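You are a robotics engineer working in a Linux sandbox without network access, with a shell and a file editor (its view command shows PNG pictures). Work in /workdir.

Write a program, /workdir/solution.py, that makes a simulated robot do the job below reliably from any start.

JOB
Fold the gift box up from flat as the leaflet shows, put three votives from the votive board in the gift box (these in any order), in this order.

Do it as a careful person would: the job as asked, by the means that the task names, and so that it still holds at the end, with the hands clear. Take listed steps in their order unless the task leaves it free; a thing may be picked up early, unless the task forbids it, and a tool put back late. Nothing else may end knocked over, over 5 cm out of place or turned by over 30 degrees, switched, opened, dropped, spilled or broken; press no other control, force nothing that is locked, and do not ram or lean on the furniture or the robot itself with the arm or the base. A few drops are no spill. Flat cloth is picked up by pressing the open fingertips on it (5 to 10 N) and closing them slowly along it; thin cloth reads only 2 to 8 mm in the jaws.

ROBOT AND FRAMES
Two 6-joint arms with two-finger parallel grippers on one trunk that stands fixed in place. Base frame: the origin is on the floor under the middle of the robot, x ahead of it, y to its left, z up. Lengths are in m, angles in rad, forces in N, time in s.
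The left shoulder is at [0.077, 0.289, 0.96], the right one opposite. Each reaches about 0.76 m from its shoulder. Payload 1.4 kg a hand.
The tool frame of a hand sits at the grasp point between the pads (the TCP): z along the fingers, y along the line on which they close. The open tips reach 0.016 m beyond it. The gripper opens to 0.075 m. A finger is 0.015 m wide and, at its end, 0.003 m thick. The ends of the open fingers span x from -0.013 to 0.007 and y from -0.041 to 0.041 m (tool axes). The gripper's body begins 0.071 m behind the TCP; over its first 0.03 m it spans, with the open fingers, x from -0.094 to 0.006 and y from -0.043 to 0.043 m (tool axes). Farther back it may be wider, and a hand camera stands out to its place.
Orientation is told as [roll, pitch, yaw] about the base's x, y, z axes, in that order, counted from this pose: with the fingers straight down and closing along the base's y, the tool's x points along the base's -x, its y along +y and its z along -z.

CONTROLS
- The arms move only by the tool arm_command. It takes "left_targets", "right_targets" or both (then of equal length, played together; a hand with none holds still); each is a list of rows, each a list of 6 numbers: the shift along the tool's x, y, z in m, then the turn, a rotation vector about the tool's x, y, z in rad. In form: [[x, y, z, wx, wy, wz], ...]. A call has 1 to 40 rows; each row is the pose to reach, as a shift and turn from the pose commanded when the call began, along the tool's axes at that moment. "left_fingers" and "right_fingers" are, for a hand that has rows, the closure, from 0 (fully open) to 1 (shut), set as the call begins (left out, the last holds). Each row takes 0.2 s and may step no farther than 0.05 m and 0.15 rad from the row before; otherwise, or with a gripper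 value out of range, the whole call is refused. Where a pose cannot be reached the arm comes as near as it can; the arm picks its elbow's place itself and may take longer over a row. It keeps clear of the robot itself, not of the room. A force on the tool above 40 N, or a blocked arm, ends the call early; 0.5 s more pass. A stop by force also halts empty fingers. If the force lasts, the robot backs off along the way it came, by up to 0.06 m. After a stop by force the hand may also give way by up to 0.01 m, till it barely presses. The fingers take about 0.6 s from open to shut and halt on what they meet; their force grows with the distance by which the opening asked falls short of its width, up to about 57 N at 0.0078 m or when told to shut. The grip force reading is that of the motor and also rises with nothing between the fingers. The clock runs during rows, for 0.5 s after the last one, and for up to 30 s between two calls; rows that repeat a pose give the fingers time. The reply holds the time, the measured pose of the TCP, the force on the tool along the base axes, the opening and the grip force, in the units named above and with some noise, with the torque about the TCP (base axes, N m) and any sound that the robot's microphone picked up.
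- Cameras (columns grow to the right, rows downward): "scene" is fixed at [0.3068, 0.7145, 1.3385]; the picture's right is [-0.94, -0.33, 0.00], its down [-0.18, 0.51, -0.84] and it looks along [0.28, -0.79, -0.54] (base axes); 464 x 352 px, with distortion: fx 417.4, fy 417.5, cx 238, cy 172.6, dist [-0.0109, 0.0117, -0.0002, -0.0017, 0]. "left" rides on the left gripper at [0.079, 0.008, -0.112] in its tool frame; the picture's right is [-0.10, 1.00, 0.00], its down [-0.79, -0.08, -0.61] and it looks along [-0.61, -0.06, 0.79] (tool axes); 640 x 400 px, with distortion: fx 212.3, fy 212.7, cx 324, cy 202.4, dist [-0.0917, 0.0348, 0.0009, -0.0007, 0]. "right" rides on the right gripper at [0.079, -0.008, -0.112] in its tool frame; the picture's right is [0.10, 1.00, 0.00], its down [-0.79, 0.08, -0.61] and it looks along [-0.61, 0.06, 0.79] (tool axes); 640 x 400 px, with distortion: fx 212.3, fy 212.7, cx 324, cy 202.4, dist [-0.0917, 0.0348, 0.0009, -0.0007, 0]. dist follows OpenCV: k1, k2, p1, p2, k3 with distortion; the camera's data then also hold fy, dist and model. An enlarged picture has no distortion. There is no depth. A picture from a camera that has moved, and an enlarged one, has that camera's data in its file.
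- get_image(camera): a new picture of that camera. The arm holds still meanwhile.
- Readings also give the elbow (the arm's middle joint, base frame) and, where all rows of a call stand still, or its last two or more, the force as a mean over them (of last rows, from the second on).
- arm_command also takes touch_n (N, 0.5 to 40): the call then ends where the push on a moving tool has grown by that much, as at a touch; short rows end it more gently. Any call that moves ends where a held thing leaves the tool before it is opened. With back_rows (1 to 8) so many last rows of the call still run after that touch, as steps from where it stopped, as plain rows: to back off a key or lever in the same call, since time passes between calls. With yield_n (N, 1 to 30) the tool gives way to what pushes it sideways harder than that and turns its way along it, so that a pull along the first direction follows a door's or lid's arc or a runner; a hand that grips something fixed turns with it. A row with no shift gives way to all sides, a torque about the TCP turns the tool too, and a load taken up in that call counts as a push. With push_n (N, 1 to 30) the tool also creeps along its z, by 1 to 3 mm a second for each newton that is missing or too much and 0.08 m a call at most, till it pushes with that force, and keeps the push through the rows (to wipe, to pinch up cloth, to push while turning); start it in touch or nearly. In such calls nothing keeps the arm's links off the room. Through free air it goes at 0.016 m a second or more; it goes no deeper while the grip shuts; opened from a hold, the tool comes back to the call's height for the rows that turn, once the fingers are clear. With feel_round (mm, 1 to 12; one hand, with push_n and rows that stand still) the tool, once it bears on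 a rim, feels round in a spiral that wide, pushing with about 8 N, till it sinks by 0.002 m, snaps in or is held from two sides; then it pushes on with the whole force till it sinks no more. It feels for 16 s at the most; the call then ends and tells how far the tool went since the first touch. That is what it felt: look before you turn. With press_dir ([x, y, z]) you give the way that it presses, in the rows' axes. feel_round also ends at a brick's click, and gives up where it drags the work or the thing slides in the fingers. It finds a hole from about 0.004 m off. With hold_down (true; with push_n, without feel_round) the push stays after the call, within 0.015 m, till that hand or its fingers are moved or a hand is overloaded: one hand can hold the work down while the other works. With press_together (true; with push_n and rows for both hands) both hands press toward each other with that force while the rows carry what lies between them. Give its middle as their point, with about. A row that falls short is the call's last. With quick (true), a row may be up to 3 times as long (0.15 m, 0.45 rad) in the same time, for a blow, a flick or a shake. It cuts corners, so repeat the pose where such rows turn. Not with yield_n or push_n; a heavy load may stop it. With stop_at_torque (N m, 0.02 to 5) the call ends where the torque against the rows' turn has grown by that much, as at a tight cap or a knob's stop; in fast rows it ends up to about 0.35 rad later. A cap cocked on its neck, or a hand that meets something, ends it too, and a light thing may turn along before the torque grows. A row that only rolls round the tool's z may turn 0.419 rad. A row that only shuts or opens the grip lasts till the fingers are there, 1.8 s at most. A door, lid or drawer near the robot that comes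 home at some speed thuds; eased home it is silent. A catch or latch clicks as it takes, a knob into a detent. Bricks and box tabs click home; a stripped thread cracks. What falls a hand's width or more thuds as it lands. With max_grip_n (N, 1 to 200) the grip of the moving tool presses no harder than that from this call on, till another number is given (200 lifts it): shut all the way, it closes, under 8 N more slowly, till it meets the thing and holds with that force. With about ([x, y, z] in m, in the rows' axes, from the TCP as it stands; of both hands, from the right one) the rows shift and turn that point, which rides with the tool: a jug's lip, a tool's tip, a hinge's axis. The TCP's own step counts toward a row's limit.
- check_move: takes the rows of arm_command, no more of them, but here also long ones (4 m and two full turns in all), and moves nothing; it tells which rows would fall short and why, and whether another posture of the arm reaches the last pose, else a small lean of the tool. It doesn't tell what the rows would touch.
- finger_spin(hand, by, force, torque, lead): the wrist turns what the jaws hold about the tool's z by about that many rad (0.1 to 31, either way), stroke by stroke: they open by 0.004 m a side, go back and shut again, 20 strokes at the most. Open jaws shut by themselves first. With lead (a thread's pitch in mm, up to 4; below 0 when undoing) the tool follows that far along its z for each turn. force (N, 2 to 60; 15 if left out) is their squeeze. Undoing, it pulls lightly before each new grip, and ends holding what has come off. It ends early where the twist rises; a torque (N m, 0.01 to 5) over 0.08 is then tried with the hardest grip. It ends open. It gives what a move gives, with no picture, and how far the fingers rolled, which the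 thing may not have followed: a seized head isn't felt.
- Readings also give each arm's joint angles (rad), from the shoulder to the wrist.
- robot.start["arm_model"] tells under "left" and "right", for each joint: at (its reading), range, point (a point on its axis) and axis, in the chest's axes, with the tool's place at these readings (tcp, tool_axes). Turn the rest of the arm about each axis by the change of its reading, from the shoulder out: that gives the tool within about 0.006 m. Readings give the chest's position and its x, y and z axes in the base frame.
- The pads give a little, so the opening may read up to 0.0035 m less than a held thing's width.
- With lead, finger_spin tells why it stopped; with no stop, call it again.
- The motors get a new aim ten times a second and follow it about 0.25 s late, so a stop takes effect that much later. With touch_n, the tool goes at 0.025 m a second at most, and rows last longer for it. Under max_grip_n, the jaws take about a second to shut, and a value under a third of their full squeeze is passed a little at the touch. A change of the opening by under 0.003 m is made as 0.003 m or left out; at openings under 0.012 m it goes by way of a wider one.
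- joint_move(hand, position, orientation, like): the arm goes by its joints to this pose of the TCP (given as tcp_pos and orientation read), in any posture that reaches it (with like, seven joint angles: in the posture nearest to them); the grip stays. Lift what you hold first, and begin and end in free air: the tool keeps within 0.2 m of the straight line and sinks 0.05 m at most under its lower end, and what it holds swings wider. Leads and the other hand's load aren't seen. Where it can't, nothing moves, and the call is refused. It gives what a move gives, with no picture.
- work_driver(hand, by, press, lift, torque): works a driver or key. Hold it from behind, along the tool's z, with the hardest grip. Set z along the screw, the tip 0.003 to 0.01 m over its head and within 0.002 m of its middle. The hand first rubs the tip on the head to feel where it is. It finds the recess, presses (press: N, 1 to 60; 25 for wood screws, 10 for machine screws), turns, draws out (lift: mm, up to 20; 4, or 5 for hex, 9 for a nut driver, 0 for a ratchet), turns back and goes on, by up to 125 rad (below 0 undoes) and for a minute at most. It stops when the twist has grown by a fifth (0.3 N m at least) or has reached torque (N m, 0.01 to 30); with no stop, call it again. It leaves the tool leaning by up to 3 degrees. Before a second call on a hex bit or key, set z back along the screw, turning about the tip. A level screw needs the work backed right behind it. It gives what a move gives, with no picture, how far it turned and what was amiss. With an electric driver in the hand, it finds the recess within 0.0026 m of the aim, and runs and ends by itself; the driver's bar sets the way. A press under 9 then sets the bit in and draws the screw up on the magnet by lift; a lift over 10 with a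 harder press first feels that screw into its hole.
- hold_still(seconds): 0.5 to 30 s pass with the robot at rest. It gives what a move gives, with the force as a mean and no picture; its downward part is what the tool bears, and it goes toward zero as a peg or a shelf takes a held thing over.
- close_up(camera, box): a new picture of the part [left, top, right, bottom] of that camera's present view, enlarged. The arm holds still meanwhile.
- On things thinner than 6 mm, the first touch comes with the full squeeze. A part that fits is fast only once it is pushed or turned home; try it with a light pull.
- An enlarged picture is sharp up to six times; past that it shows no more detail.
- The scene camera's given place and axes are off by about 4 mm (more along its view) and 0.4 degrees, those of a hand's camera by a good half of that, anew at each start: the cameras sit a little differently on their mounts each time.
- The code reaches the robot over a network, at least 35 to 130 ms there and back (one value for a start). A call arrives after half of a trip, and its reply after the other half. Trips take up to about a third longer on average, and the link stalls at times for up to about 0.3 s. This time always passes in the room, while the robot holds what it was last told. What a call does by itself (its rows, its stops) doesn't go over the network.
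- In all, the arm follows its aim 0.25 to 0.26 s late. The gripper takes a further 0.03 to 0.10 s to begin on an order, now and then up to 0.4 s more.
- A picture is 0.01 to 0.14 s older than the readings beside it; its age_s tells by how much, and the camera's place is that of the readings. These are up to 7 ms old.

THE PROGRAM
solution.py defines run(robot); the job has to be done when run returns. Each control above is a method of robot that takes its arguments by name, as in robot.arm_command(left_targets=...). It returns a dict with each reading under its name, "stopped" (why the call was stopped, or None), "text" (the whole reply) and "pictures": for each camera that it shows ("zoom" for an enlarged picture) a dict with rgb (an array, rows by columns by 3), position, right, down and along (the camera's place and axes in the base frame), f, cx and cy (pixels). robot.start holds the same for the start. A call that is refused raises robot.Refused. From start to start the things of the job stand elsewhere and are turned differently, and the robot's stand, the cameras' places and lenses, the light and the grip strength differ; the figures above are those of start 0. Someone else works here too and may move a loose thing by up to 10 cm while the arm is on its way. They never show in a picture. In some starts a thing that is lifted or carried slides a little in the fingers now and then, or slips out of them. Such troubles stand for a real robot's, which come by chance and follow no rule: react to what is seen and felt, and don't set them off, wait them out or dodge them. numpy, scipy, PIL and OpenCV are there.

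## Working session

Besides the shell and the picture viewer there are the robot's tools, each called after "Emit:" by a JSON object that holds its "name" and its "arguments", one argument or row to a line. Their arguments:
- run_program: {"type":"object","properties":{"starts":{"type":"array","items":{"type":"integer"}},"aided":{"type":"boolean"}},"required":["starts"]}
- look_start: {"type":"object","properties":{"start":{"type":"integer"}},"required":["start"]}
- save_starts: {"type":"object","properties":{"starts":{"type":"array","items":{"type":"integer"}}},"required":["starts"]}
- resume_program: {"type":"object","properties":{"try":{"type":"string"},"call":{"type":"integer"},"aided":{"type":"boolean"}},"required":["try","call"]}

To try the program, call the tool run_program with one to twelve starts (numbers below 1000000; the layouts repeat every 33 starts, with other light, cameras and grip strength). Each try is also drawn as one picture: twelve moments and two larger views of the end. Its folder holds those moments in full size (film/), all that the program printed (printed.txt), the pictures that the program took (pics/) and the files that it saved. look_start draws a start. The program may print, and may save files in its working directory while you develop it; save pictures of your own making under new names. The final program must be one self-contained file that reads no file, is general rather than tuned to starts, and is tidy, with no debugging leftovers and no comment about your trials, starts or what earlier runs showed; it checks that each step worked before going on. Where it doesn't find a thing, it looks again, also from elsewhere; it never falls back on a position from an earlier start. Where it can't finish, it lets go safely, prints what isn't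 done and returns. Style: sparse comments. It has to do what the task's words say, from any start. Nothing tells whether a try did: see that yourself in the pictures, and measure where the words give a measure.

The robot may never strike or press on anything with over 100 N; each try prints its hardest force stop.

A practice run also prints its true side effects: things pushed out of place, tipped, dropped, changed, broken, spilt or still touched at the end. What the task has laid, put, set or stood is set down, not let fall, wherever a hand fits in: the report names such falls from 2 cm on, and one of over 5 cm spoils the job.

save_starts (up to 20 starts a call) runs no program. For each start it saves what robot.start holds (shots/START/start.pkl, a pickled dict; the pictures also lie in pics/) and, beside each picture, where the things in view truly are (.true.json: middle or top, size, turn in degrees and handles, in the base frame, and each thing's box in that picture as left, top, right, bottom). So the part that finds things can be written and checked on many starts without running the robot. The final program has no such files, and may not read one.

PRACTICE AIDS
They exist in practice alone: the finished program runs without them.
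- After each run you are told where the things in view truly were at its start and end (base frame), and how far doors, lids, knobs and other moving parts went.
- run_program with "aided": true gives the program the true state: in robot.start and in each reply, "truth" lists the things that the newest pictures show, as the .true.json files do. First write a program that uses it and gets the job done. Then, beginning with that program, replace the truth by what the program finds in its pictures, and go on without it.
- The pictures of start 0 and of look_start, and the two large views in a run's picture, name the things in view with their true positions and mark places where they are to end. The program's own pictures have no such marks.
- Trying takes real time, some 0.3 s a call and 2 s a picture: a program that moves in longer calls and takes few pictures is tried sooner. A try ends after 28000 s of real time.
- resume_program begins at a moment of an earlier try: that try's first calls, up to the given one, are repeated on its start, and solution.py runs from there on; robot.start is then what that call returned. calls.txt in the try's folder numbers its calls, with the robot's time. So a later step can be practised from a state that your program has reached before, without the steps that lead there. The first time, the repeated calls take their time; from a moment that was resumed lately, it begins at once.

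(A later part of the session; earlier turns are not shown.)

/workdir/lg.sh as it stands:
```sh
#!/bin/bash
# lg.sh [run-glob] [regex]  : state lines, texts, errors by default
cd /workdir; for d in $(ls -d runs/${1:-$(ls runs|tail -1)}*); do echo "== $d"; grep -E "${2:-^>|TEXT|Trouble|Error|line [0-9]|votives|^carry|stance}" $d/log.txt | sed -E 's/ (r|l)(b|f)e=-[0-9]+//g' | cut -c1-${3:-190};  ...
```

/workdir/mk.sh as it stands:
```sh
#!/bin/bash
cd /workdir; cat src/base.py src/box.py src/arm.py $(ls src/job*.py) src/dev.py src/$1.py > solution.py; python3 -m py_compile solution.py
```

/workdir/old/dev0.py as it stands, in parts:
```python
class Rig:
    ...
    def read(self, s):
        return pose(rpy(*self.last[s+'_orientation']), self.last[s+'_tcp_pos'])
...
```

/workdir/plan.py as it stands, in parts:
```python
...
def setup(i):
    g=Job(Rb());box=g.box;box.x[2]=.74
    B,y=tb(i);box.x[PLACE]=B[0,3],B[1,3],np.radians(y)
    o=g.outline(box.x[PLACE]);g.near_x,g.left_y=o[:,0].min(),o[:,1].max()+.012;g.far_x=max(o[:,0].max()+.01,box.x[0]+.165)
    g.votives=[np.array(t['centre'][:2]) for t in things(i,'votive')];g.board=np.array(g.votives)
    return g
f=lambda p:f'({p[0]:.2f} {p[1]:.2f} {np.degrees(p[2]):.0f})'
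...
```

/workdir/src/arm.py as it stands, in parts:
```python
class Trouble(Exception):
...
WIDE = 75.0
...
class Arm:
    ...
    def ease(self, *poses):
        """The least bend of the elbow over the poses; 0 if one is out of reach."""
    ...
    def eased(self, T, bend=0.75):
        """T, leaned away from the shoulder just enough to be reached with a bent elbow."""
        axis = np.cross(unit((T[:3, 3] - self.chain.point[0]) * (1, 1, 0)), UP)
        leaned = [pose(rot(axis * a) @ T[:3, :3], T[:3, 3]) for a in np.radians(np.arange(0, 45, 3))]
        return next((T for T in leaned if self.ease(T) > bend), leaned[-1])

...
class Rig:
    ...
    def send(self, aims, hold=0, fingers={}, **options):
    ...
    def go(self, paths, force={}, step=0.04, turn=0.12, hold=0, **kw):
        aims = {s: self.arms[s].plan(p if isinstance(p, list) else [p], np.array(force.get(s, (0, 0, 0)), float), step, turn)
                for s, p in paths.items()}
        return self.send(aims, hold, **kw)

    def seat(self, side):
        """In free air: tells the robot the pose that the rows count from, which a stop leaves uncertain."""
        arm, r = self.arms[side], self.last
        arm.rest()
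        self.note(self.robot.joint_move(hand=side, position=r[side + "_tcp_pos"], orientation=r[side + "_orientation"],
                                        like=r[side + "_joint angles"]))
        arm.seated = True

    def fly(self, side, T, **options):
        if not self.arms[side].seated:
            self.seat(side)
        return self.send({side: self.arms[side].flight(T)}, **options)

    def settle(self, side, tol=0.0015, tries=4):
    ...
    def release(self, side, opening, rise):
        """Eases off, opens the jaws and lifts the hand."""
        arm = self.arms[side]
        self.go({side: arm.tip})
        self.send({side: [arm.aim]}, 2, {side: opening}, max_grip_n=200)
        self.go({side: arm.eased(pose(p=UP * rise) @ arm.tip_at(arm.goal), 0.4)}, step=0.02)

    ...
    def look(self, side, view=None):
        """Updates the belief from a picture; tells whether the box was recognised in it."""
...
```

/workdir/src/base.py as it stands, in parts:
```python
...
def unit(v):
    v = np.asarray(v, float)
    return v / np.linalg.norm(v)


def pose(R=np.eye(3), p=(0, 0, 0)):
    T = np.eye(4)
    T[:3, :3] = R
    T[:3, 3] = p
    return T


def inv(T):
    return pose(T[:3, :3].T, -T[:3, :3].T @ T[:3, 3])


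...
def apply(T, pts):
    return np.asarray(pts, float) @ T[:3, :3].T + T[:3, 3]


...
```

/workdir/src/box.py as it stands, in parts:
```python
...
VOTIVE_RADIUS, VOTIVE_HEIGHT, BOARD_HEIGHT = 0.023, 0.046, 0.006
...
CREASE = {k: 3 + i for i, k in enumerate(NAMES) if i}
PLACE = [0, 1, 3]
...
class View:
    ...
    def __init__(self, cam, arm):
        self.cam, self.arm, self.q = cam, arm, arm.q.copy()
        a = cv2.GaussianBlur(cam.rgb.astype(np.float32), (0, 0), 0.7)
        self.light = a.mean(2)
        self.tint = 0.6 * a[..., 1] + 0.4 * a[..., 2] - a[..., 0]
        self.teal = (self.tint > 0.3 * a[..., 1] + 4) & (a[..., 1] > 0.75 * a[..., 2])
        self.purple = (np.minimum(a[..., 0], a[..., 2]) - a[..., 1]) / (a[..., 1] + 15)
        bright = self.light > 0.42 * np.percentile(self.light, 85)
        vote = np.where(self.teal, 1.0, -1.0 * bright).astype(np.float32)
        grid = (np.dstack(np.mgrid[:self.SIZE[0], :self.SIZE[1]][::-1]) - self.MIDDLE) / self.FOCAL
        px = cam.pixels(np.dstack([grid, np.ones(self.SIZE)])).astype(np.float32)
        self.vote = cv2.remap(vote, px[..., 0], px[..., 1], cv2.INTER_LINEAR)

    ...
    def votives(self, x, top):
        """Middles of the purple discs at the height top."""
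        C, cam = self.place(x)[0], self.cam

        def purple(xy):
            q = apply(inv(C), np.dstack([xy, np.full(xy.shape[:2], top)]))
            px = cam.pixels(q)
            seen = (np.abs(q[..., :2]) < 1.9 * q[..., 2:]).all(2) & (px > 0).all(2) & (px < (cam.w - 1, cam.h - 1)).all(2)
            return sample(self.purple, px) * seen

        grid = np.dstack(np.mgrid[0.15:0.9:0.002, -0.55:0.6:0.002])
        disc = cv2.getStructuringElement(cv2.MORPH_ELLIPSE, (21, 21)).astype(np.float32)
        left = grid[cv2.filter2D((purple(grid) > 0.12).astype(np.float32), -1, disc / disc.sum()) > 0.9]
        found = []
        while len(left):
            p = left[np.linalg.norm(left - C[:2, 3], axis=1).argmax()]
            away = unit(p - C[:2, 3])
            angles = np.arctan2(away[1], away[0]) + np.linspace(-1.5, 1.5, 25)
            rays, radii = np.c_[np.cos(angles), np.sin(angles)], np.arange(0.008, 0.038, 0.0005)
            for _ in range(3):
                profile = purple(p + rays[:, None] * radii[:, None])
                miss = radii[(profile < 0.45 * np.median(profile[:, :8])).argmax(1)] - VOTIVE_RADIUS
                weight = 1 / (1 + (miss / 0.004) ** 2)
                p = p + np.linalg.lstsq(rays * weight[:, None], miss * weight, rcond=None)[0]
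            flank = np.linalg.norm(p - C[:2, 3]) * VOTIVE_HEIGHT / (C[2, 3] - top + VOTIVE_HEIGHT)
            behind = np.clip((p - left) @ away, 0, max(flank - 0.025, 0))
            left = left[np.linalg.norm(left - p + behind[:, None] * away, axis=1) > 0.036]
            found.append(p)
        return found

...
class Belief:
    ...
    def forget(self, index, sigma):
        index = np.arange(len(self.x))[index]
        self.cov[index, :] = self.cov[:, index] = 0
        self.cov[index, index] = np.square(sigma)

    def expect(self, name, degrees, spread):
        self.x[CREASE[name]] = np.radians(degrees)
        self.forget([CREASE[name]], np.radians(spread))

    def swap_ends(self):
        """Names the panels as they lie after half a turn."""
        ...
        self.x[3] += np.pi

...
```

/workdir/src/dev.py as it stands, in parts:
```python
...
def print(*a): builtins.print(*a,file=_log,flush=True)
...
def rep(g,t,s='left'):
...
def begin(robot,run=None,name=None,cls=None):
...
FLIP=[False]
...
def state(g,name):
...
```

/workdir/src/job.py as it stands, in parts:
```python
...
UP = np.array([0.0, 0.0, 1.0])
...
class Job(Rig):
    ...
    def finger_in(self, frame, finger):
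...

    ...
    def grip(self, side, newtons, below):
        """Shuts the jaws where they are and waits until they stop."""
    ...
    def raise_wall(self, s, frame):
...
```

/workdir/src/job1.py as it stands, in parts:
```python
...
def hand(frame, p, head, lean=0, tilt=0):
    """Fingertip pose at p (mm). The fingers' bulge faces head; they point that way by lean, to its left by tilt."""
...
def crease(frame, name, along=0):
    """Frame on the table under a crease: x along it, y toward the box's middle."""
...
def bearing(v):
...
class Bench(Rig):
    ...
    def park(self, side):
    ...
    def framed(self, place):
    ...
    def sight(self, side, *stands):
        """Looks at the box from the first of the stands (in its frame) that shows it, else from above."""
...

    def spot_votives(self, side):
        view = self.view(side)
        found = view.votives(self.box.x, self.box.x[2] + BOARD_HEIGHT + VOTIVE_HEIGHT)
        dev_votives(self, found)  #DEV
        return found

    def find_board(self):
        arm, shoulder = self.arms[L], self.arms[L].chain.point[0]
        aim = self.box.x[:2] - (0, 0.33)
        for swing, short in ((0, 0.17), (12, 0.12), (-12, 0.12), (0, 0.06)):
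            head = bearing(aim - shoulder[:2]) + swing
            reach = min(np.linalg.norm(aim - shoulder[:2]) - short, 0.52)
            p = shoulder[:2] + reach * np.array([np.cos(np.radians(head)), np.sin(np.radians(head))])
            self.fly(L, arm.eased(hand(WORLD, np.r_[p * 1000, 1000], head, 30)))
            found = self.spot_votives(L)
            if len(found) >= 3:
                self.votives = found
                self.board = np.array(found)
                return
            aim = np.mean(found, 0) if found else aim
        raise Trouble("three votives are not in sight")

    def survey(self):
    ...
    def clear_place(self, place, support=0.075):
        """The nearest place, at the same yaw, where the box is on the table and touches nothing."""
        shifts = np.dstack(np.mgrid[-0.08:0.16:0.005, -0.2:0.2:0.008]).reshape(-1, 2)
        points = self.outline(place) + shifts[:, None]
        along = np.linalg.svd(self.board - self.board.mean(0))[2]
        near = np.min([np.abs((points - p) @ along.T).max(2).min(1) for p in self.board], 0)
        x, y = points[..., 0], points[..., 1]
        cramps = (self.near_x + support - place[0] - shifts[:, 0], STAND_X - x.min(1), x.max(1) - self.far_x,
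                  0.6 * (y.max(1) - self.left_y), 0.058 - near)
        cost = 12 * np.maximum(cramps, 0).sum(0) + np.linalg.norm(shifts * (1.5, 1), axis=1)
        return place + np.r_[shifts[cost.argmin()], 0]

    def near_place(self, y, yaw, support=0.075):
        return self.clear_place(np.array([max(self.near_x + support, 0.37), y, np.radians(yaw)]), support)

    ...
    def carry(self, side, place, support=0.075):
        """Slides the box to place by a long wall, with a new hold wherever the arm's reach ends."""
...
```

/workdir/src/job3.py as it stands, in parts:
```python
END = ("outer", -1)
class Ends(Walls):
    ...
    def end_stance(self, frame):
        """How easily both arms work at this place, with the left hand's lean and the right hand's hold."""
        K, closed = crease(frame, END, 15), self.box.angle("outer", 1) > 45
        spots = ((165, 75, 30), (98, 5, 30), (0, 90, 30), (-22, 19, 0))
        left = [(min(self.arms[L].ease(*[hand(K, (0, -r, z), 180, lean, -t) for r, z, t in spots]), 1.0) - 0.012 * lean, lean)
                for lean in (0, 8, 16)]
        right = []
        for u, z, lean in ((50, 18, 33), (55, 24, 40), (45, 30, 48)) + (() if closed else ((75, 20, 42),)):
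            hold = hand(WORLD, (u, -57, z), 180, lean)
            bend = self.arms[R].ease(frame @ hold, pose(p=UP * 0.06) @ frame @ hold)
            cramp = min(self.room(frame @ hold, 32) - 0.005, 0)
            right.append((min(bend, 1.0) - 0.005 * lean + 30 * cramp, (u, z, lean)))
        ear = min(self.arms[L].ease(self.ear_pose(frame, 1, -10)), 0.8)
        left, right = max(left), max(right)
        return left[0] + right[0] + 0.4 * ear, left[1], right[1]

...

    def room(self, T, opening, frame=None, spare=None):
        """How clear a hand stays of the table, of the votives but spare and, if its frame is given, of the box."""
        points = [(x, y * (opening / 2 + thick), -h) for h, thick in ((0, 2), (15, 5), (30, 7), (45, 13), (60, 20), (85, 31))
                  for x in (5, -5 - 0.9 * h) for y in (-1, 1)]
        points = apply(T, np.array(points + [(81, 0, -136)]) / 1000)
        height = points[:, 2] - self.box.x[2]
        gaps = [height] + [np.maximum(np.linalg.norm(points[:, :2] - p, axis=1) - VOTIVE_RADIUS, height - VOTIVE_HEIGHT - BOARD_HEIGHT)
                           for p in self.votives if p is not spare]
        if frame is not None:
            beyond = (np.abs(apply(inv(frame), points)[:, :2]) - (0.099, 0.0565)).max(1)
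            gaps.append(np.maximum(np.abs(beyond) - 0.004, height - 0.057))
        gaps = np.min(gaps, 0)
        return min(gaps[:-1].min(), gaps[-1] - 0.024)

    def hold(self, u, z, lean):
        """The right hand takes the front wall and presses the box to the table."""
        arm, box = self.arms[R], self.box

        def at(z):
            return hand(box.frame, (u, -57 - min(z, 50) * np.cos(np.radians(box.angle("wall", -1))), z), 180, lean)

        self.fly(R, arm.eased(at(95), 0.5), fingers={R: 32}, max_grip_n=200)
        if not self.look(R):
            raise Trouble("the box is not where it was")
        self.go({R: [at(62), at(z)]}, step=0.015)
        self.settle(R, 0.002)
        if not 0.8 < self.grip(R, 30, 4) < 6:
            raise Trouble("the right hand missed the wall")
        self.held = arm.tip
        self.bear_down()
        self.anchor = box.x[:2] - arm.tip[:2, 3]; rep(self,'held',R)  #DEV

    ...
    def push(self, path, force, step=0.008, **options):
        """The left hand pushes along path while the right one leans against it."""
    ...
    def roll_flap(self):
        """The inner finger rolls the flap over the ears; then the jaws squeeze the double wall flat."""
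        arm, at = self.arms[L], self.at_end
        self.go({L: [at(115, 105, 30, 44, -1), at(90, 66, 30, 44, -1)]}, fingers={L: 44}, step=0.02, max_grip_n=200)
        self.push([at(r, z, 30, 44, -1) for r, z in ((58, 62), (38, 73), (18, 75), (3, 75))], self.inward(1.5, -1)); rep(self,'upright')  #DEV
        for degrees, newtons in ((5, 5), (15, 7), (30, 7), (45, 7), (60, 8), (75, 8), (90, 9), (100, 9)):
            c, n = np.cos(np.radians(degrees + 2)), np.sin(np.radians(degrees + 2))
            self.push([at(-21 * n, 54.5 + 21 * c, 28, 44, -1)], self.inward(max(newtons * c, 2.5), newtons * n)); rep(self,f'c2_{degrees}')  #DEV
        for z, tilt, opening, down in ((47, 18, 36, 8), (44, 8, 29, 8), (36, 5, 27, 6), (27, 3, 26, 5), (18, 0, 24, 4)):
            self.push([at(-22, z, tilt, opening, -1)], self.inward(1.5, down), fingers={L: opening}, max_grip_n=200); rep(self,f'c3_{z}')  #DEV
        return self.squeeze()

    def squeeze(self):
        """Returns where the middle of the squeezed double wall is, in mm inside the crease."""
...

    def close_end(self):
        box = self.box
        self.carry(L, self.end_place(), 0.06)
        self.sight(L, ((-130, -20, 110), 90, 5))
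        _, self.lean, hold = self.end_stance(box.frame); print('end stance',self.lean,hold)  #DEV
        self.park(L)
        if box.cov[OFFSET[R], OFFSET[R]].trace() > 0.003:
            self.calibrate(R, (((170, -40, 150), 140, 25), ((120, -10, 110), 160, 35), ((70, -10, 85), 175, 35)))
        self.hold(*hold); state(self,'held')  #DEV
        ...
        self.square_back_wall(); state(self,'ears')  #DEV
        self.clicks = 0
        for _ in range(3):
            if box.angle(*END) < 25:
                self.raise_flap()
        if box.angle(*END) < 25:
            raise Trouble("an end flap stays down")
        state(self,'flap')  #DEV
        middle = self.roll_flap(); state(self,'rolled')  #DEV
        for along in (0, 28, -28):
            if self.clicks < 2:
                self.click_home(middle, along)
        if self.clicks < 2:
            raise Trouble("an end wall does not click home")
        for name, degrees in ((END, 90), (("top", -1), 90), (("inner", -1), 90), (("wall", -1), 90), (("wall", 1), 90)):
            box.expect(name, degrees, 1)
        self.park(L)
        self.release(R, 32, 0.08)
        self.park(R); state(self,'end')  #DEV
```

```bash
cd /workdir
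python3 - <<'E'
s=open('src/job3.py').read()
a=s.index('        return self.squeeze()');b=s.index('    def close_end')
s=s[:a]+'''
    def click_home(self):
        """Squeezes the double wall flat; then the fingers slide down it and drag its tabs into the slots."""
        arm, at = self.arms[L], self.at_end
        for newtons, z, up in ((9, 23, 1), (14, 27, 3), (18, 24, 0), (12, 30, 2)):
            self.push([at(-7, z, 0, 0, 1)], up * UP)
            if self.grip(L, 45, 10) < 11.5:
                self.push([at(-5, z, 0, 0, 1)], np.zeros(3)); rep(self,'squeezed')  #DEV
                self.grip(L, newtons, 11.5)
                self.push([at(-5, 12, 0, 0, 1)], -(1.3 * newtons + 3) * UP, 0.004); rep(self,'slid')  #DEV
                self.push([arm.tip], np.zeros(3))
                if self.clicks >= 2:
                    break
                self.send({L: [arm.aim]}, 2, {L: 14}, max_grip_n=200)
        middle = self.finger_in(crease(self.box.frame, END), 0)[1]
        self.release(L, 28, 0.075)
        if self.clicks < 2:
            raise Trouble("an end wall does not click home")
        return middle

    def press_top(self, middle):
        arm, K = self.arms[L], crease(self.box.frame, END)

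        def at(z):
            return arm.eased(hand(K, (0, middle + 1, z), 90), 0.7)

        self.fly(L, at(78), fingers={L: 0}, max_grip_n=10)
        self.settle(L)
        self.go({L: at(56)}, step=0.005)
        for newtons in (11, 22, 0):
            self.push([at(56)], -newtons * UP, hold=1); rep(self,f'top{newtons}')  #DEV
        self.go({L: at(90)}, step=0.015)

'''+s[b:]
a=s.index("        middle = self.roll_flap()");b=s.index("        for name, degrees in ((END")
s=s[:a]+'''        self.roll_flap(); state(self,'rolled')  #DEV
        self.press_top(self.click_home())
'''+s[b:]
s=s.replace('''"""The inner finger rolls the flap over the ears; then the jaws squeeze the double wall flat."""
        arm, at = self.arms[L], self.at_end''','''"""The inner finger rolls the flap over the ears and down into the box."""
        at = self.at_end''')
a=s.index('    def room(self');b=s.index('    def hold(self')
room=s[a:b];s=s[:a]+s[b:]
room=room.replace('''        points = [(x, y * (opening / 2 + thick), -h) for h, thick in ((0, 2), (15, 5), (30, 7), (45, 13), (60, 20), (85, 31))
                  for x in (5, -5 - 0.9 * h) for y in (-1, 1)]''','''        points = [(x, finger * (opening / 2 + y), -h) for h, thick in ((0, 2), (15, 5), (30, 7), (45, 13), (60, 20), (85, 31))
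                  for x in (5, -0.45 * h, -5 - 0.9 * h) for y in (0, thick) for finger in (-1, 1)]''')
room=room.replace('frame=None, spare=None','votives, frame=None').replace('of the votives but spare and','of the votives and').replace('for p in self.votives if p is not spare]','for p in votives]')
s=s.replace('self.room(frame @ hold, 32)','self.room(frame @ hold, 32, self.board)')
open('src/job3.py','w').write(s)
s=open('src/job1.py').read()
s=s.replace('    def near_place(self',room+'    def near_place(self')
s=s.replace("                self.votives = found\n","")
s=s.replace('''    def spot_votives(self, side):
        view = self.view(side)
        found = view.votives(self.box.x, self.box.x[2] + BOARD_HEIGHT + VOTIVE_HEIGHT)''','''    def spot_votives(self, view):
        found = view.votives(self.box.x, self.box.x[2] + 0.004 + VOTIVE_HEIGHT)''').replace("self.spot_votives(L)","self.spot_votives(self.view(L))")
open('src/job1.py','w').write(s)
s=open('src/box.py').read()
s=s.replace('''        vote = np.where(self.teal, 1.0, -1.0 * bright).astype(np.float32)''','''        bright &= cv2.dilate((self.purple > 0.12).astype(np.uint8), np.ones((7, 7))) == 0
        vote = np.where(self.teal, 1.0, -1.0 * bright).astype(np.float32)''')
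s=s.replace('''                miss = radii[(profile < 0.45 * np.median(profile[:, :8])).argmax(1)] - VOTIVE_RADIUS
                weight = 1 / (1 + (miss / 0.004) ** 2)''','''                beyond = profile < 0.45 * np.median(profile[:, :8])
                miss = radii[beyond.argmax(1)] - VOTIVE_RADIUS
                weight = beyond.any(1) / (1 + (miss / 0.004) ** 2)''')
open('src/box.py','w').write(s)
E
cat > src/job4.py <<'E'


class Job(Ends):
    """Puts the votives in the box with the right hand."""
    LIFT = pose(p=(0, 0, 0.07))

    def way_round(self, p, floor, lean, opening, others, frame):
        """The right hand's pose round a votive at p that has the most room; None if there is none."""
        arm, found = self.arms[R], []
        for swing in (0, 15, -15, 30, -30, 45, -45, 60, -60):
            head = bearing(p - arm.chain.point[0, :2]) + swing
            T = hand(pose(p=np.r_[p, self.box.x[2] + floor]), (0, 0, 28), head, lean) @ pose(p=(-0.002, 0, 0.002))
            found.append((min(self.room(T, opening, others, frame), 0.012), T))
        return next((T for room, T in sorted(found, key=lambda f: -f[0]) if room > 0.004 and arm.ease(T, self.LIFT @ T) > 0.55), None)

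    def transfer_poses(self, p, slot, others, frame):
        """The least lean at which the hand can both take a votive and set it down, with the two poses."""
        for lean in (12, 22, 30, 36, 42, 47, 52):
            take = self.way_round(p, BOARD_HEIGHT, lean, 70, others, frame)
            put = None if take is None else self.way_round(slot, 0.001, lean, 58, others, frame)
            if put is not None:
                return lean, take, put
        return 500, None, None

    def free_slot(self, frame, inside):
        """The farthest place in the box that leaves room to the votives in it."""
        slots = apply(frame, [(u / 1000, v / 1000, 0) for v in (0, 15, -15, 25, -25) for u in range(-60, 68, 3)])[:, :2]
        gaps = np.min([np.full(len(slots), 0.056)] + [np.linalg.norm(slots - p, axis=1) for p in inside], 0)
        return slots[gaps.argmax()]

    def by_reach(self, votives):
        return sorted(votives, key=lambda p: np.linalg.norm(p - self.arms[R].chain.point[0, :2]))

    def fill_cost(self, place):
        frame, outside, inside, cost = self.framed(place), self.by_reach(self.board), [], 0
        while outside:
            p, slot = outside.pop(0), self.free_slot(frame, inside)
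            cost += self.transfer_poses(p, slot, outside + inside, frame)[0]
            inside.append(slot)
        return cost

    def fill_place(self):
        places = [self.near_place(y, yaw, support) for yaw, support in ((-92, 0.072), (-112, 0.1)) for y in (0.12, 0.06, 0.0, -0.06)]
        return min(places, key=self.fill_cost)

    def view_of(self, p, height):
        """The right hand looks at a place on the table from that height."""
        arm = self.arms[R]
        out = p - arm.chain.point[0, :2]
        tip = arm.chain.point[0, :2] + unit(out) * min(np.linalg.norm(out) + 0.02, 0.6)
        self.fly(R, arm.eased(hand(pose(p=np.r_[tip, self.box.x[2] + height]), (0, 0, 0), bearing(out), 15)), fingers={R: WIDE}, max_grip_n=200)
        return self.view(R)

    def in_box(self, p):
        return (np.abs(apply(inv(self.box.frame), np.r_[p, 0])[:2]) < (0.085, 0.045)).all()

    def contents(self):
        self.box.forget(PLACE, (0.007, 0.007, 0.05))
        view = self.view_of(self.box.x[:2], 0.16)
        if not self.look(R, view):
            self.sight(R)
            view = self.view_of(self.box.x[:2], 0.16)
        return [p for p in self.spot_votives(view) if self.in_box(p)]

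    def loose_votives(self):
        """The votives outside the box, nearest first."""
        middle = self.board.mean(0)
        for p, height in ((middle, 0.19), (middle, 0.28), (self.box.x[:2], 0.28), (middle - (0.05, 0.12), 0.25), (middle + (0.05, 0.1), 0.25)):
            found = [p for p in self.spot_votives(self.view_of(p, height)) if not self.in_box(p)]
            if found:
                return self.by_reach(found)
        raise Trouble("a votive is not to be seen")

    def transfer(self, p, slot, others):
        """Sets the votive at p down at slot; gives up where it is not there or slips."""
        arm = self.arms[R]
        lean, take, put = self.transfer_poses(p, slot, others, self.box.frame); print('stance',lean)  #DEV
        if take is None:
            raise Trouble("a votive is out of reach")
        for height, slack in ((0.11, 0.02), (0.05, 0.012)):
            self.fly(R, arm.eased(pose(p=UP * height) @ take, 0.4), fingers={R: WIDE}, max_grip_n=200)
            seen = [q for q in self.spot_votives(self.view(R)) if np.linalg.norm(q - p) < slack]
            if not seen:
                return
            if height > 0.1:
                take, p = pose(p=np.r_[seen[0] - p, 0]) @ take, seen[0]
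        self.go({R: take}, step=0.012, fingers={R: 70})
        self.settle(R, 0.002, 3); rep(self,'round',R)  #DEV
        if arm.tip[2, 3] < take[2, 3] + 0.008 and 40 < self.grip(R, 25, 48) < 50:
            put = put @ inv(take) @ pose(take[:3, :3], arm.tip[:3, 3]); rep(self,'gripped',R)  #DEV
            for path, step in (([self.LIFT @ take, self.LIFT @ put], 0.03), ([pose(p=UP * 0.012) @ put], 0.012)):
                if arm.opening > 40:
                    self.go({R: path}, step=step)
                    self.settle(R, 0.002, 3); rep(self,'moved',R)  #DEV
            if arm.opening > 40:
                self.go({R: put}, {R: -1.5 * UP}, step=0.004); rep(self,'put',R)  #DEV
        self.release(R, 58, 0.06)

    def fill(self):
        self.carry(R, self.fill_place(), 0.06)
        for _ in range(9):
            inside = self.contents(); state(self,'fill')  #DEV
            if len(inside) >= 3:
                return
            p, *others = self.loose_votives()
            self.transfer(p, self.free_slot(self.box.frame, inside), others + inside)
        raise Trouble("the votives are not all in the box")
E
cat > plan3.py <<'E'
from plan import *
for i in (map(int,sys.argv[1:]) if sys.argv[1:] else range(33)):
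    g=setup(i);box=g.box;t=time.time()
    for k in CREASE: box.expect(k,90,1)
    p=g.fill_place();frame=g.framed(p);out=g.by_reach(g.board);ins=[];ls=[]
    while out:
        v,slot=out.pop(0),g.free_slot(frame,ins);ls.append(g.transfer_poses(v,slot,out+ins,frame)[0]);ins.append(slot)
    print(i,f(p),ls,f'{time.time()-t:.0f}s',end=' | ',flush=True)
E
sed -i 's/g.votives=\(.*\);g.board=np.array(g.votives)/g.board=np.array(\1)/' plan.py; python3 plan3.py
```

```text
0 (0.44 -0.06 -92) [12, 22, 42] 6s | 1 (0.38 0.00 -92) [12, 12, 22] 2s | 2 (0.37 0.07 -92) [22, 12, 12] 2s | 3 (0.40 0.00 -92) [12, 12, 12] 2s | 4 (0.37 0.00 -92) [12, 12, 30] 3s | 5 (0.45 0.00 -92) [22, 30, 36] 7s | 6 (0.45 0.12 -92) [36, 30, 22] 4s | 7 (0.44 0.14 -92) [36, 30, 22] 5s | 8 (0.41 0.06 -92) [22, 22, 36] 5s | 9 (0.48 0.06 -92) [30, 22, 22] 4s | 10 (0.44 -0.02 -92) [12, 12, 22] 3s | 11 (0.40 0.08 -92) [22, 12, 12] 2s | 12 (0.40 0.07 -92) [22, 12, 22] 3s | 13 (0.41 -0.22 -92) [12, 12, 22] 3s | 14 (0.46 -0.06 -92) [12, 12, 22] 3s | 15 (0.41 0.06 -92) [22, 12, 22] 2s | 16 (0.42 0.00 -92) [12, 22, 36] 5s | 17 (0.37 0.02 -92) [12, 12, 12] 1s | 18 (0.46 0.06 -92) [30, 22, 22] 4s | 19 (0.42 0.00 -92) [12, 12, 30] 4s | 20 (0.37 0.00 -92) [12, 12, 30] 3s | 21 (0.45 -0.06 -92) [12, 12, 22] 3s | 22 (0.44 -0.06 -92) [12, 12, 22] 3s | 23 (0.37 0.00 -92) [12, 12, 12] 1s | 24 (0.37 0.00 -92) [12, 12, 12] 1s | 25 (0.39 0.06 -92) [22, 12, 12] 2s | 26 (0.37 0.00 -92) [12, 12, 22] 2s | 27 (0.37 0.03 -92) [12, 12, 12] 1s | 28 (0.43 0.06 -92) [22, 30, 47] 8s | 29 (0.46 0.02 -92) [22, 12, 30] 4s | 30 (0.36 0.02 -92) [12, 12, 22] 3s | 31 (0.44 0.00 -92) [22, 22, 36] 4s | 32 (0.37 0.05 -92) [12, 12, 12] 1s | 
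```

```bash
cd /workdir; sed -i 's/-0.08:0.16:0.005, -0.2:0.2:0.008/-0.08:0.16:0.005, -0.056:0.3:0.008/' src/job1.py
cat > src/main.py <<'E'
def run(robot):
    g=begin(robot)
    try:
        g.seat(L);g.survey();state(g,'survey')
        g.raise_wall(-1);g.raise_wall(1)
        g.close_end()
        g.box.swap_ends();FLIP[0]=True
        g.close_end()
        g.fill();g.park(R);print('> DONE')
    except Exception:
        import traceback;print(traceback.format_exc()[-900:])
E
./mk.sh main
```

```text
(no output)
```

Emit:
{"name": "run_program", "arguments": {
  "starts": [12,3,9,28],
  "aided": true
}}

```text
start 12: the program ran to its end; ended at 486 s after 354 calls; force stops 0; side effects: none; picture: runs/076_start12/film.png
truly, at the start (base frame, m): gift box middle [0.442, 0.194, 0.741], turned -88.0 degrees; votive middle [0.404, -0.104, 0.769], turned -88.0 degrees; gift box inside top [0.446, 0.194, 0.743], turned -88.0 degrees; votive middle [0.578, -0.098, 0.769], turned -88.0 degrees; votive middle [0.491, -0.101, 0.769], turned -88.0 degrees; gift box front wall middle [0.359, 0.191, 0.741], turned to -0.0 degrees (shut 90.0, open 0.0); gift box right front ear middle [0.365, 0.066, 0.741], turned to -0.0 degrees (shut 90.0, open 0.0); gift box left front ear middle [0.355, 0.315, 0.741], turned to -0.0 degrees (shut 90.0, open 0.0); gift box right outer wall middle [0.447, 0.064, 0.741], turned to 0.0 degrees (shut 90.0, open 0.0); gift box right wall top middle [0.449, 0.034, 0.741], turned to -0.0 degrees (shut 90.0, open 0.0); gift box left outer wall middle [0.436, 0.324, 0.741], turned to 0.0 degrees (shut 90.0, open 0.0); gift box right inner wall middle [0.45, 0.005, 0.741], turned to -0.0 degrees (shut 90.0, open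 0.0); gift box left wall top middle [0.435, 0.354, 0.741], turned to -0.0 degrees (shut 90.0, open 0.0); gift box back wall middle [0.525, 0.198, 0.741], turned to -0.0 degrees (shut 90.0, open 0.0); gift box left inner wall middle [0.434, 0.383, 0.741], turned to -0.0 degrees (shut 90.0, open 0.0); gift box right back ear middle [0.529, 0.073, 0.741], turned to -0.0 degrees (shut 90.0, open 0.0)
truly, at the end (base frame, m): gift box middle [0.41, 0.205, 0.741], turned -50.0 degrees; votive middle [0.404, -0.104, 0.769], turned -88.0 degrees; gift box inside top [0.413, 0.208, 0.743], turned -50.0 degrees; votive middle [0.578, -0.098, 0.769], turned -88.0 degrees; votive middle [0.491, -0.101, 0.769], turned -88.0 degrees; gift box left back ear middle [0.391, 0.353, 0.742], turned to 0.2 degrees (shut 90.0, open 0.0); gift box back wall middle [0.473, 0.259, 0.742], turned to 0.1 degrees (shut 90.0, open 0.0); gift box left outer wall middle [0.326, 0.304, 0.742], turned to 0.2 degrees (shut 90.0, open 0.0); gift box left wall top middle [0.306, 0.327, 0.742], turned to -0.0 degrees (shut 90.0, open 0.0); gift box left front ear middle [0.281, 0.259, 0.766], turned to -8.1 degrees (shut 90.0, open 0.0); gift box front wall middle [0.364, 0.166, 0.768], turned to 81.6 degrees (shut 90.0, open 0.0); gift box left inner wall middle [0.287, 0.349, 0.742], turned to 0.0 degrees (shut 90.0, open 0.0); gift box right back ear middle [0.553, 0.163, 0.742], turned to 0.1 degrees (shut 90.0, open 0.0); gift box right outer wall middle [0.494, 0.106, 0.742], turned to 0.1 degrees (shut 90.0, open 0.0); gift box right front ear middle [0.442, 0.069, 0.766], turned to -8.1 degrees (shut 90.0, open 0.0); gift box right wall top middle [0.513, 0.083, 0.742], turned to 0.0 degrees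 (shut 90.0, open 0.0)
truly, parts that move: gift box front wall turns from 90 (shut) to 0 (open) degrees: -0 at the start, -0 to 147.9 on the way, 81.6 at the end; gift box right front ear turns from 90 (shut) to 0 (open) degrees: -0 at the start, -23.5 to -0 on the way, -8.1 at the end; gift box left front ear turns from 90 (shut) to 0 (open) degrees: -0 at the start, -23.5 to -0 on the way, -8.1 at the end; gift box right outer wall turns from 90 (shut) to 0 (open) degrees: 0 at the start, 0 to 0.2 on the way, 0.1 at the end; gift box right wall top turns from 90 (shut) to 0 (open) degrees: -0 at the start, -0 to -0 on the way, 0 at the end; gift box left outer wall turns from 90 (shut) to 0 (open) degrees: 0 at the start, 0 to 0.4 on the way, 0.2 at the end; gift box right inner wall turns from 90 (shut) to 0 (open) degrees: -0 at the start, -0 to -0 on the way, -0 at the end; gift box left wall top turns from 90 (shut) to 0 (open) degrees: -0 at the start, -0 to -0 on the way, -0 at the end

start 3: the program ran to its end; ended at 338 s after 234 calls; force stops 0; side effects: fair box front is still touched; picture: runs/076_start3/film.png
truly, at the start (base frame, m): gift box middle [0.454, 0.12, 0.741], turned -102.0 degrees; votive middle [0.535, -0.159, 0.769], turned 99.0 degrees; gift box inside top [0.457, 0.119, 0.743], turned -102.0 degrees; votive middle [0.363, -0.186, 0.769], turned 99.0 degrees; votive middle [0.449, -0.172, 0.769], turned 99.0 degrees; gift box front wall middle [0.372, 0.137, 0.741], turned to -0.0 degrees (shut 90.0, open 0.0); votive board middle [0.449, -0.172, 0.743], turned 99.0 degrees; gift box right front ear middle [0.348, 0.015, 0.741], turned to -0.0 degrees (shut 90.0, open 0.0); gift box right inner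 wall middle [0.416, -0.065, 0.741], turned to -0.0 degrees (shut 90.0, open 0.0); gift box right wall top middle [0.421, -0.036, 0.741], turned to -0.0 degrees (shut 90.0, open 0.0); gift box right outer wall middle [0.427, -0.007, 0.741], turned to 0.0 degrees (shut 90.0, open 0.0); gift box left front ear middle [0.398, 0.259, 0.741], turned to -0.0 degrees (shut 90.0, open 0.0); gift box right back ear middle [0.509, -0.018, 0.741], turned to -0.0 degrees (shut 90.0, open 0.0); gift box left outer wall middle [0.48, 0.248, 0.741], turned to 0.0 degrees (shut 90.0, open 0.0); gift box back wall middle [0.535, 0.104, 0.741], turned to -0.0 degrees (shut 90.0, open 0.0); gift box left wall top middle [0.486, 0.277, 0.741], turned to -0.0 degrees (shut 90.0, open 0.0)
truly, at the end (base frame, m): gift box middle [0.388, 0.093, 0.742], turned -67.0 degrees; votive middle [0.535, -0.159, 0.769], turned 99.0 degrees; gift box inside top [0.392, 0.095, 0.743], turned -67.0 degrees; votive middle [0.363, -0.186, 0.769], turned 99.0 degrees; votive middle [0.449, -0.172, 0.769], turned 99.0 degrees; gift box front wall middle [0.336, 0.071, 0.768], turned to 89.3 degrees (shut 90.0, open 0.0); gift box right front ear middle [0.381, -0.045, 0.767], turned to -9.8 degrees (shut 90.0, open 0.0); gift box right outer wall middle [0.439, -0.026, 0.742], turned to 0.0 degrees (shut 90.0, open 0.0); gift box right wall top middle [0.451, -0.054, 0.742], turned to 0.0 degrees (shut 90.0, open 0.0); gift box back wall middle [0.442, 0.116, 0.768], turned to 86.7 degrees (shut 90.0, open 0.0); gift box right back ear middle [0.501, 0.01, 0.766], turned to -32.4 degrees (shut 90.0, open 0.0); gift box right inner wall middle [0.462, -0.081, 0.742], turned to -0.0 degrees (shut 90.0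, open 0.0); gift box left front ear middle [0.284, 0.184, 0.767], turned to -9.8 degrees (shut 90.0, open 0.0); gift box left outer wall middle [0.338, 0.213, 0.742], turned to 0.0 degrees (shut 90.0, open 0.0); votive board middle [0.449, -0.172, 0.743], turned 99.0 degrees; gift box left back ear middle [0.407, 0.232, 0.766], turned to -32.5 degrees (shut 90.0, open 0.0)
truly, parts that move: gift box front wall turns from 90 (shut) to 0 (open) degrees: -0 at the start, -0 to 148.9 on the way, 89.3 at the end; gift box right front ear turns from 90 (shut) to 0 (open) degrees: -0 at the start, -26.8 to -0 on the way, -9.8 at the end; gift box right inner wall turns from 90 (shut) to 0 (open) degrees: -0 at the start, -0 to -0 on the way, -0 at the end; gift box right wall top turns from 90 (shut) to 0 (open) degrees: -0 at the start, -0 to -0 on the way, 0 at the end; gift box right outer wall turns from 90 (shut) to 0 (open) degrees: 0 at the start, 0 to 0.3 on the way, 0 at the end; gift box left front ear turns from 90 (shut) to 0 (open) degrees: -0 at the start, -26.8 to -0 on the way, -9.8 at the end; gift box right back ear turns from 90 (shut) to 0 (open) degrees: -0 at the start, -56.7 to -0 on the way, -32.4 at the end; gift box left outer wall turns from 90 (shut) to 0 (open) degrees: 0 at the start, 0 to 0.3 on the way, 0 at the end

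start 9: the program ran to its end; ended at 581 s after 402 calls; force stops 0; side effects: fair box back is still touched; picture: runs/076_start9/film.png
truly, at the start (base frame, m): gift box middle [0.526, 0.204, 0.741], turned -86.0 degrees; votive middle [0.567, -0.192, 0.769], turned -157.0 degrees; gift box inside top [0.53, 0.204, 0.743], turned -86.0 degrees; votive middle [0.602, -0.272, 0.769], turned -157.0 degrees; votive middle [0.533, -0.112, 0.769], turned -157.0 degrees; gift box right front ear middle [0.454, 0.074, 0.741], turned to 0.0 degrees (shut 90.0, open 0.0); gift box front wall middle [0.443, 0.198, 0.741], turned to -0.0 degrees (shut 90.0, open 0.0); gift box right outer wall middle [0.536, 0.075, 0.741], turned to 0.0 degrees (shut 90.0, open 0.0); gift box left front ear middle [0.435, 0.322, 0.741], turned to 0.0 degrees (shut 90.0, open 0.0); gift box right wall top middle [0.538, 0.045, 0.741], turned to -0.0 degrees (shut 90.0, open 0.0); gift box right inner wall middle [0.54, 0.015, 0.741], turned to -0.0 degrees (shut 90.0, open 0.0); gift box left outer wall middle [0.516, 0.334, 0.741], turned to 0.0 degrees (shut 90.0, open 0.0)
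truly, at the end (base frame, m): gift box middle [0.465, 0.096, 0.742], turned 111.0 degrees; votive middle [0.567, -0.193, 0.769], turned -157.0 degrees; gift box inside top [0.462, 0.095, 0.743], turned 111.0 degrees; votive middle [0.602, -0.273, 0.769], turned -157.0 degrees; votive middle [0.533, -0.113, 0.769], turned -157.0 degrees; gift box back wall middle [0.413, 0.075, 0.768], turned to 89.9 degrees (shut 90.0, open 0.0); gift box left inner wall middle [0.5, 0.006, 0.769], turned to 90.0 degrees (shut 90.0, open 0.0); gift box left outer wall middle [0.503, 0.0, 0.769], turned to 89.5 degrees (shut 90.0, open 0.0); gift box left wall top middle [0.502, 0.003, 0.795], turned to 89.2 degrees (shut 90.0, open 0.0); gift box front wall middle [0.518, 0.117, 0.769], turned to 89.9 degrees (shut 90.0, open 0.0); gift box right back ear middle [0.361, 0.188, 0.767], turned to -16.4 degrees (shut 90.0, open 0.0); gift box right outer wall middle [0.418, 0.217, 0.742], turned to 0.1 degrees (shut 90.0, open 0.0); gift box right front ear middle [0.485, 0.234, 0.767], turned to -29.8 degrees (shut 90.0, open 0.0); gift box right wall top middle [0.407, 0.245, 0.742], turned to 0.1 degrees (shut 90.0, open 0.0); votive board middle [0.567, -0.193, 0.743], turned -157.0 degrees; gift box right inner wall middle [0.396, 0.272, 0.742], turned to 0.0 degrees (shut 90.0, open 0.0)
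truly, parts that move: gift box right front ear turns from 90 (shut) to 0 (open) degrees: 0 at the start, -55.3 to 0 on the way, -29.8 at the end; gift box front wall turns from 90 (shut) to 0 (open) degrees: -0 at the start, -0 to 157.4 on the way, 89.9 at the end; gift box right outer wall turns from 90 (shut) to 0 (open) degrees: 0 at the start, 0 to 1.2 on the way, 0.1 at the end; gift box left front ear turns from 90 (shut) to 0 (open) degrees: 0 at the start, -55.3 to 171 on the way, 89.5 at the end; gift box right wall top turns from 90 (shut) to 0 (open) degrees: -0 at the start, -0 to 0.3 on the way, 0.1 at the end; gift box right inner wall turns from 90 (shut) to 0 (open) degrees: -0 at the start, -0 to 0.1 on the way, 0 at the end; gift box left outer wall turns from 90 (shut) to 0 (open) degrees: 0 at the start, -1 to 90.6 on the way, 89.5 at the end; gift box left wall top turns from 90 (shut) to 0 (open) degrees: -0 at the start, -0 to 99.7 on the way, 89.2 at the end

start 28: the program ran to its end; ended at 497 s after 325 calls; force stops 0; side effects: fair box back is still touched; picture: runs/076_start28/film.png
truly, at the start (base frame, m): gift box middle [0.516, 0.168, 0.741], turned 122.0 degrees; votive middle [0.7, -0.109, 0.769], turned -81.0 degrees; gift box inside top [0.512, 0.166, 0.743], turned 122.0 degrees; votive middle [0.528, -0.137, 0.769], turned -81.0 degrees; votive middle [0.614, -0.123, 0.769], turned -81.0 degrees; gift box right back ear middle [0.38, 0.229, 0.741], turned to 0.0 degrees (shut 90.0, open 0.0); gift box back wall middle [0.446, 0.123, 0.741], turned to -0.0 degrees (shut 90.0, open 0.0); gift box right outer wall middle [0.446, 0.278, 0.741], turned to 0.0 degrees (shut 90.0, open 0.0);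 gift box right wall top middle [0.43, 0.303, 0.741], turned to -0.0 degrees (shut 90.0, open 0.0); gift box right inner wall middle [0.415, 0.328, 0.741], turned to -0.0 degrees (shut 90.0, open 0.0); gift box right front ear middle [0.518, 0.317, 0.741], turned to 0.0 degrees (shut 90.0, open 0.0); gift box left back ear middle [0.513, 0.019, 0.741], turned to 0.0 degrees (shut 90.0, open 0.0); gift box front wall middle [0.586, 0.212, 0.741], turned to -0.0 degrees (shut 90.0, open 0.0); gift box left outer wall middle [0.585, 0.058, 0.741], turned to 0.0 degrees (shut 90.0, open 0.0); votive board middle [0.614, -0.123, 0.743], turned -81.0 degrees; gift box left wall top middle [0.601, 0.033, 0.742], turned to -0.0 degrees (shut 90.0, open 0.0)
truly, at the end (base frame, m): gift box middle [0.434, 0.116, 0.742], turned 95.0 degrees; votive middle [0.7, -0.109, 0.769], turned -81.0 degrees; gift box inside top [0.43, 0.115, 0.743], turned 95.0 degrees; votive middle [0.528, -0.137, 0.769], turned -81.0 degrees; votive middle [0.614, -0.123, 0.769], turned -81.0 degrees; gift box back wall middle [0.378, 0.111, 0.768], turned to 90.2 degrees (shut 90.0, open 0.0); gift box left back ear middle [0.375, -0.01, 0.767], turned to -33.8 degrees (shut 90.0, open 0.0); gift box left outer wall middle [0.446, -0.014, 0.742], turned to 0.6 degrees (shut 90.0, open 0.0); gift box right inner wall middle [0.418, 0.298, 0.761], turned to 0.2 degrees (shut 90.0, open 0.0); gift box left wall top middle [0.448, -0.043, 0.742], turned to 0.2 degrees (shut 90.0, open 0.0); gift box front wall middle [0.493, 0.121, 0.768], turned to 85.1 degrees (shut 90.0, open 0.0); gift box right wall top middle [0.42, 0.274, 0.744], turned to 33.9 degrees (shut 90.0, open 0.0); gift box left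 front ear middle [0.513, 0.0, 0.766], turned to -23.1 degrees (shut 90.0, open 0.0); gift box left inner wall middle [0.451, -0.073, 0.743], turned to 0.2 degrees (shut 90.0, open 0.0); gift box right outer wall middle [0.423, 0.245, 0.742], turned to 0.6 degrees (shut 90.0, open 0.0); gift box right front ear middle [0.48, 0.245, 0.767], turned to 3.5 degrees (shut 90.0, open 0.0)
truly, parts that move: gift box right back ear turns from 90 (shut) to 0 (open) degrees: 0 at the start, -65.6 to 170.4 on the way, 87.2 at the end; gift box back wall turns from 90 (shut) to 0 (open) degrees: -0 at the start, -0 to 160.6 on the way, 90.2 at the end; gift box right outer wall turns from 90 (shut) to 0 (open) degrees: 0 at the start, -2.3 to 2.8 on the way, 0.6 at the end; gift box right wall top turns from 90 (shut) to 0 (open) degrees: -0 at the start, -0 to 33.9 on the way, 33.9 at the end; gift box right inner wall turns from 90 (shut) to 0 (open) degrees: -0 at the start, -0.4 to 11.3 on the way, 0.2 at the end; gift box right front ear turns from 90 (shut) to 0 (open) degrees: 0 at the start, -46.3 to 15.1 on the way, 3.5 at the end; gift box left back ear turns from 90 (shut) to 0 (open) degrees: 0 at the start, -65.6 to 0 on the way, -33.8 at the end; gift box front wall turns from 90 (shut) to 0 (open) degrees: -0 at the start, -0 to 154.7 on the way, 85.1 at the end
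```

```bash
cd /workdir; ./lg.sh '07[6-9]' '^>|TEXT|Trouble|Error|line [0-9]|stance' 150
```

```text
== runs/076_start12
> survey_1 #14 clicks 0  box 0.442 0.194 -88
> wall-1_1 #31 clicks 0 fw=14 box 0.441 0.194 -88
> wall-1_2 #48 clicks 0 fw=23 box 0.440 0.194 -87
> wall-1_3 #63 clicks 0 fw=28 box 0.439 0.194 -87
> wall-1_4 #81 clicks 0 fw=63 box 0.445 0.194 -88
> wall-1_5 #99 clicks 0 fw=79 box 0.443 0.192 -89
> wall1_1 #127 clicks 0 fw=82 box 0.404 0.195 -50
> wall1_2 #145 clicks 0 fw=82 box 0.407 0.197 -50
> wall1_3 #163 clicks 0 fw=82 box 0.409 0.199 -50
> wall1_4 #180 clicks 0 fw=82 box 0.411 0.200 -50
> wall1_5 #197 clicks 0 fw=82 box 0.413 0.201 -50
> wall1_6 #215 clicks 0 fw=82 box 0.415 0.203 -50
> wall1_7 #230 clicks 0 fw=82 box 0.417 0.204 -50
> wall1_8 #256 clicks 0 fw=82 box 0.400 0.200 -50
> wall1_9 #273 clicks 0 fw=82 box 0.401 0.201 -50
> wall1_10 #291 clicks 0 fw=82 box 0.403 0.202 -50
> wall1_11 #307 clicks 0 fw=82 box 0.406 0.204 -50
> wall1_12 #324 clicks 0 fw=82 box 0.406 0.202 -50
> wall1_13 #339 clicks 0 fw=82 box 0.408 0.204 -50
> wall1_14 #354 clicks 0 fw=82 box 0.410 0.205 -50
  File "solution.py", line 1647, in run
  File "solution.py", line 1260, in raise_wall
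    raise Trouble("a long wall does not stay up")
<run_path>.Trouble: a long wall does not stay up
== runs/076_start28
> survey_1 #14 clicks 0  box 0.516 0.168 122
> wall-1_1 #32 clicks 0 bw=15 box 0.515 0.168 122
> wall-1_2 #50 clicks 0 bw=25 box 0.515 0.167 122
> wall-1_3 #68 clicks 0 bw=30 box 0.514 0.167 122
> wall-1_4 #84 clicks 0 bw=50 box 0.514 0.166 123
> wall-1_5 #100 clicks 0 bw=76 box 0.519 0.173 125
> wall-1_6 #121 clicks 0 bw=90 box 0.517 0.170 125
> wall1_1 #148 clicks 0 bw=90 fw=8 box 0.430 0.177 132
> wall1_2 #166 clicks 0 bw=90 fw=18 box 0.430 0.177 132
> wall1_3 #184 clicks 0 bw=90 fw=25 box 0.431 0.178 132
> wall1_4 #205 clicks 0 bw=90 fw=30 box 0.426 0.173 132
> wall1_5 #223 clicks 0 bw=90 fw=60 box 0.418 0.164 133
> wall1_6 #243 clicks 0 bw=90 fw=87 box 0.416 0.164 134
end stance 0 (50, 18, 33)
> held_1 #267 clicks 0 bw=89 fw=87 box 0.437 0.116 95
> ears_1 #287 clicks 0 bw=89 fw=88 rbe=87 rfe=3 box 0.437 0.116 95
  File "solution.py", line 1648, in run
  File "solution.py", line 1443, in close_end
    raise Trouble("an end flap stays down")
<run_path>.Trouble: an end flap stays down
== runs/076_start3
> survey_1 #14 clicks 0  box 0.454 0.120 -102
> wall-1_1 #32 clicks 0  box 0.452 0.121 -101
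> wall-1_2 #49 clicks 0 fw=14 box 0.451 0.121 -101
> wall-1_3 #67 clicks 0 fw=22 box 0.450 0.121 -101
> wall-1_4 #83 clicks 0 fw=28 box 0.449 0.121 -101
> wall-1_5 #100 clicks 0 fw=60 box 0.451 0.120 -102
> wall-1_6 #118 clicks 0 fw=80 box 0.448 0.119 -102
> wall1_1 #141 clicks 0 bw=14 fw=83 box 0.398 0.121 -50
> wall1_2 #159 clicks 0 bw=21 fw=83 box 0.399 0.121 -50
> wall1_3 #177 clicks 0 bw=26 fw=83 box 0.399 0.122 -50
> wall1_4 #192 clicks 0 bw=62 fw=82 box 0.392 0.114 -49
> wall1_5 #211 clicks 0 bw=87 fw=82 box 0.388 0.113 -49
end stance 0 (50, 18, 33)
> held_1 #234 clicks 0 bw=87 fw=89 box 0.388 0.093 -67
  File "solution.py", line 1648, in run
  File "solution.py", line 1436, in close_end
  File "solution.py", line 1331, in tuck_ear
  File "solution.py", line 619, in fly
  File "solution.py", line 542, in flight
    raise Trouble(f"a place is out of the {self.side} arm's reach")
<run_path>.Trouble: a place is out of the left arm's reach
== runs/076_start9
> survey_1 #14 clicks 0  box 0.526 0.204 -86
> wall-1_1 #41 clicks 0 fw=16 box 0.492 0.213 -86
> wall-1_2 #57 clicks 0 fw=24 box 0.492 0.213 -86
> wall-1_3 #75 clicks 0 fw=30 box 0.492 0.213 -86
> wall-1_4 #94 clicks 0 fw=61 box 0.496 0.213 -86
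> wall-1_5 #113 clicks 0 fw=79 box 0.494 0.213 -85
> wall-1_6 #134 clicks 0 fw=88 box 0.486 0.211 -83
> wall1_1 #160 clicks 0 bw=10 fw=89 box 0.480 0.213 -51
> wall1_2 #178 clicks 0 bw=15 fw=89 box 0.479 0.211 -50
> wall1_3 #193 clicks 0 bw=22 fw=89 box 0.480 0.211 -50
> wall1_4 #209 clicks 0 bw=26 fw=89 box 0.481 0.212 -50
> wall1_5 #230 clicks 0 bw=31 fw=89 box 0.480 0.210 -50
> wall1_6 #249 clicks 0 bw=62 fw=89 box 0.477 0.204 -48
> wall1_7 #269 clicks 0 bw=84 fw=89 box 0.474 0.200 -48
end stance 0 (50, 18, 33)
> held_1 #298 clicks 0 bw=84 fw=90 box 0.469 0.147 -77
> ears_1 #318 clicks 0 bw=86 fw=90 lbe=86 lfe=87 box 0.469 0.147 -77
> flap_1 #329 clicks 0 bw=86 fw=90 lfe=87 liw=1 low=39 lwt=1 box 0.470 0.147 -77
> rolled_1 #344 clicks 0 bw=86 fw=90 lbe=90 lfe=90 liw=58 low=90 lwt=99 box 0.470 0.147 -77
  TEXT heard: click, click
> end_1 #373 clicks 2 bw=88 fw=90 lbe=90 lfe=90 liw=90 low=89 lwt=89 box 0.471 0.147 -77
end stance 0 (50, 18, 33)
> held_2 #402 clicks 2 bw=90 fw=90 lbe=90 lfe=90 liw=90 low=90 lwt=89 box 0.465 0.096 111
  File "solution.py", line 1650, in run
  File "solution.py", line 1436, in close_end
  File "solution.py", line 1331, in tuck_ear
  File "solution.py", line 619, in fly
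  File "solution.py", line 542, in flight
    raise Trouble(f"a place is out of the {self.side} arm's reach")
<run_path>.Trouble: a place is out of the left arm's reach
```

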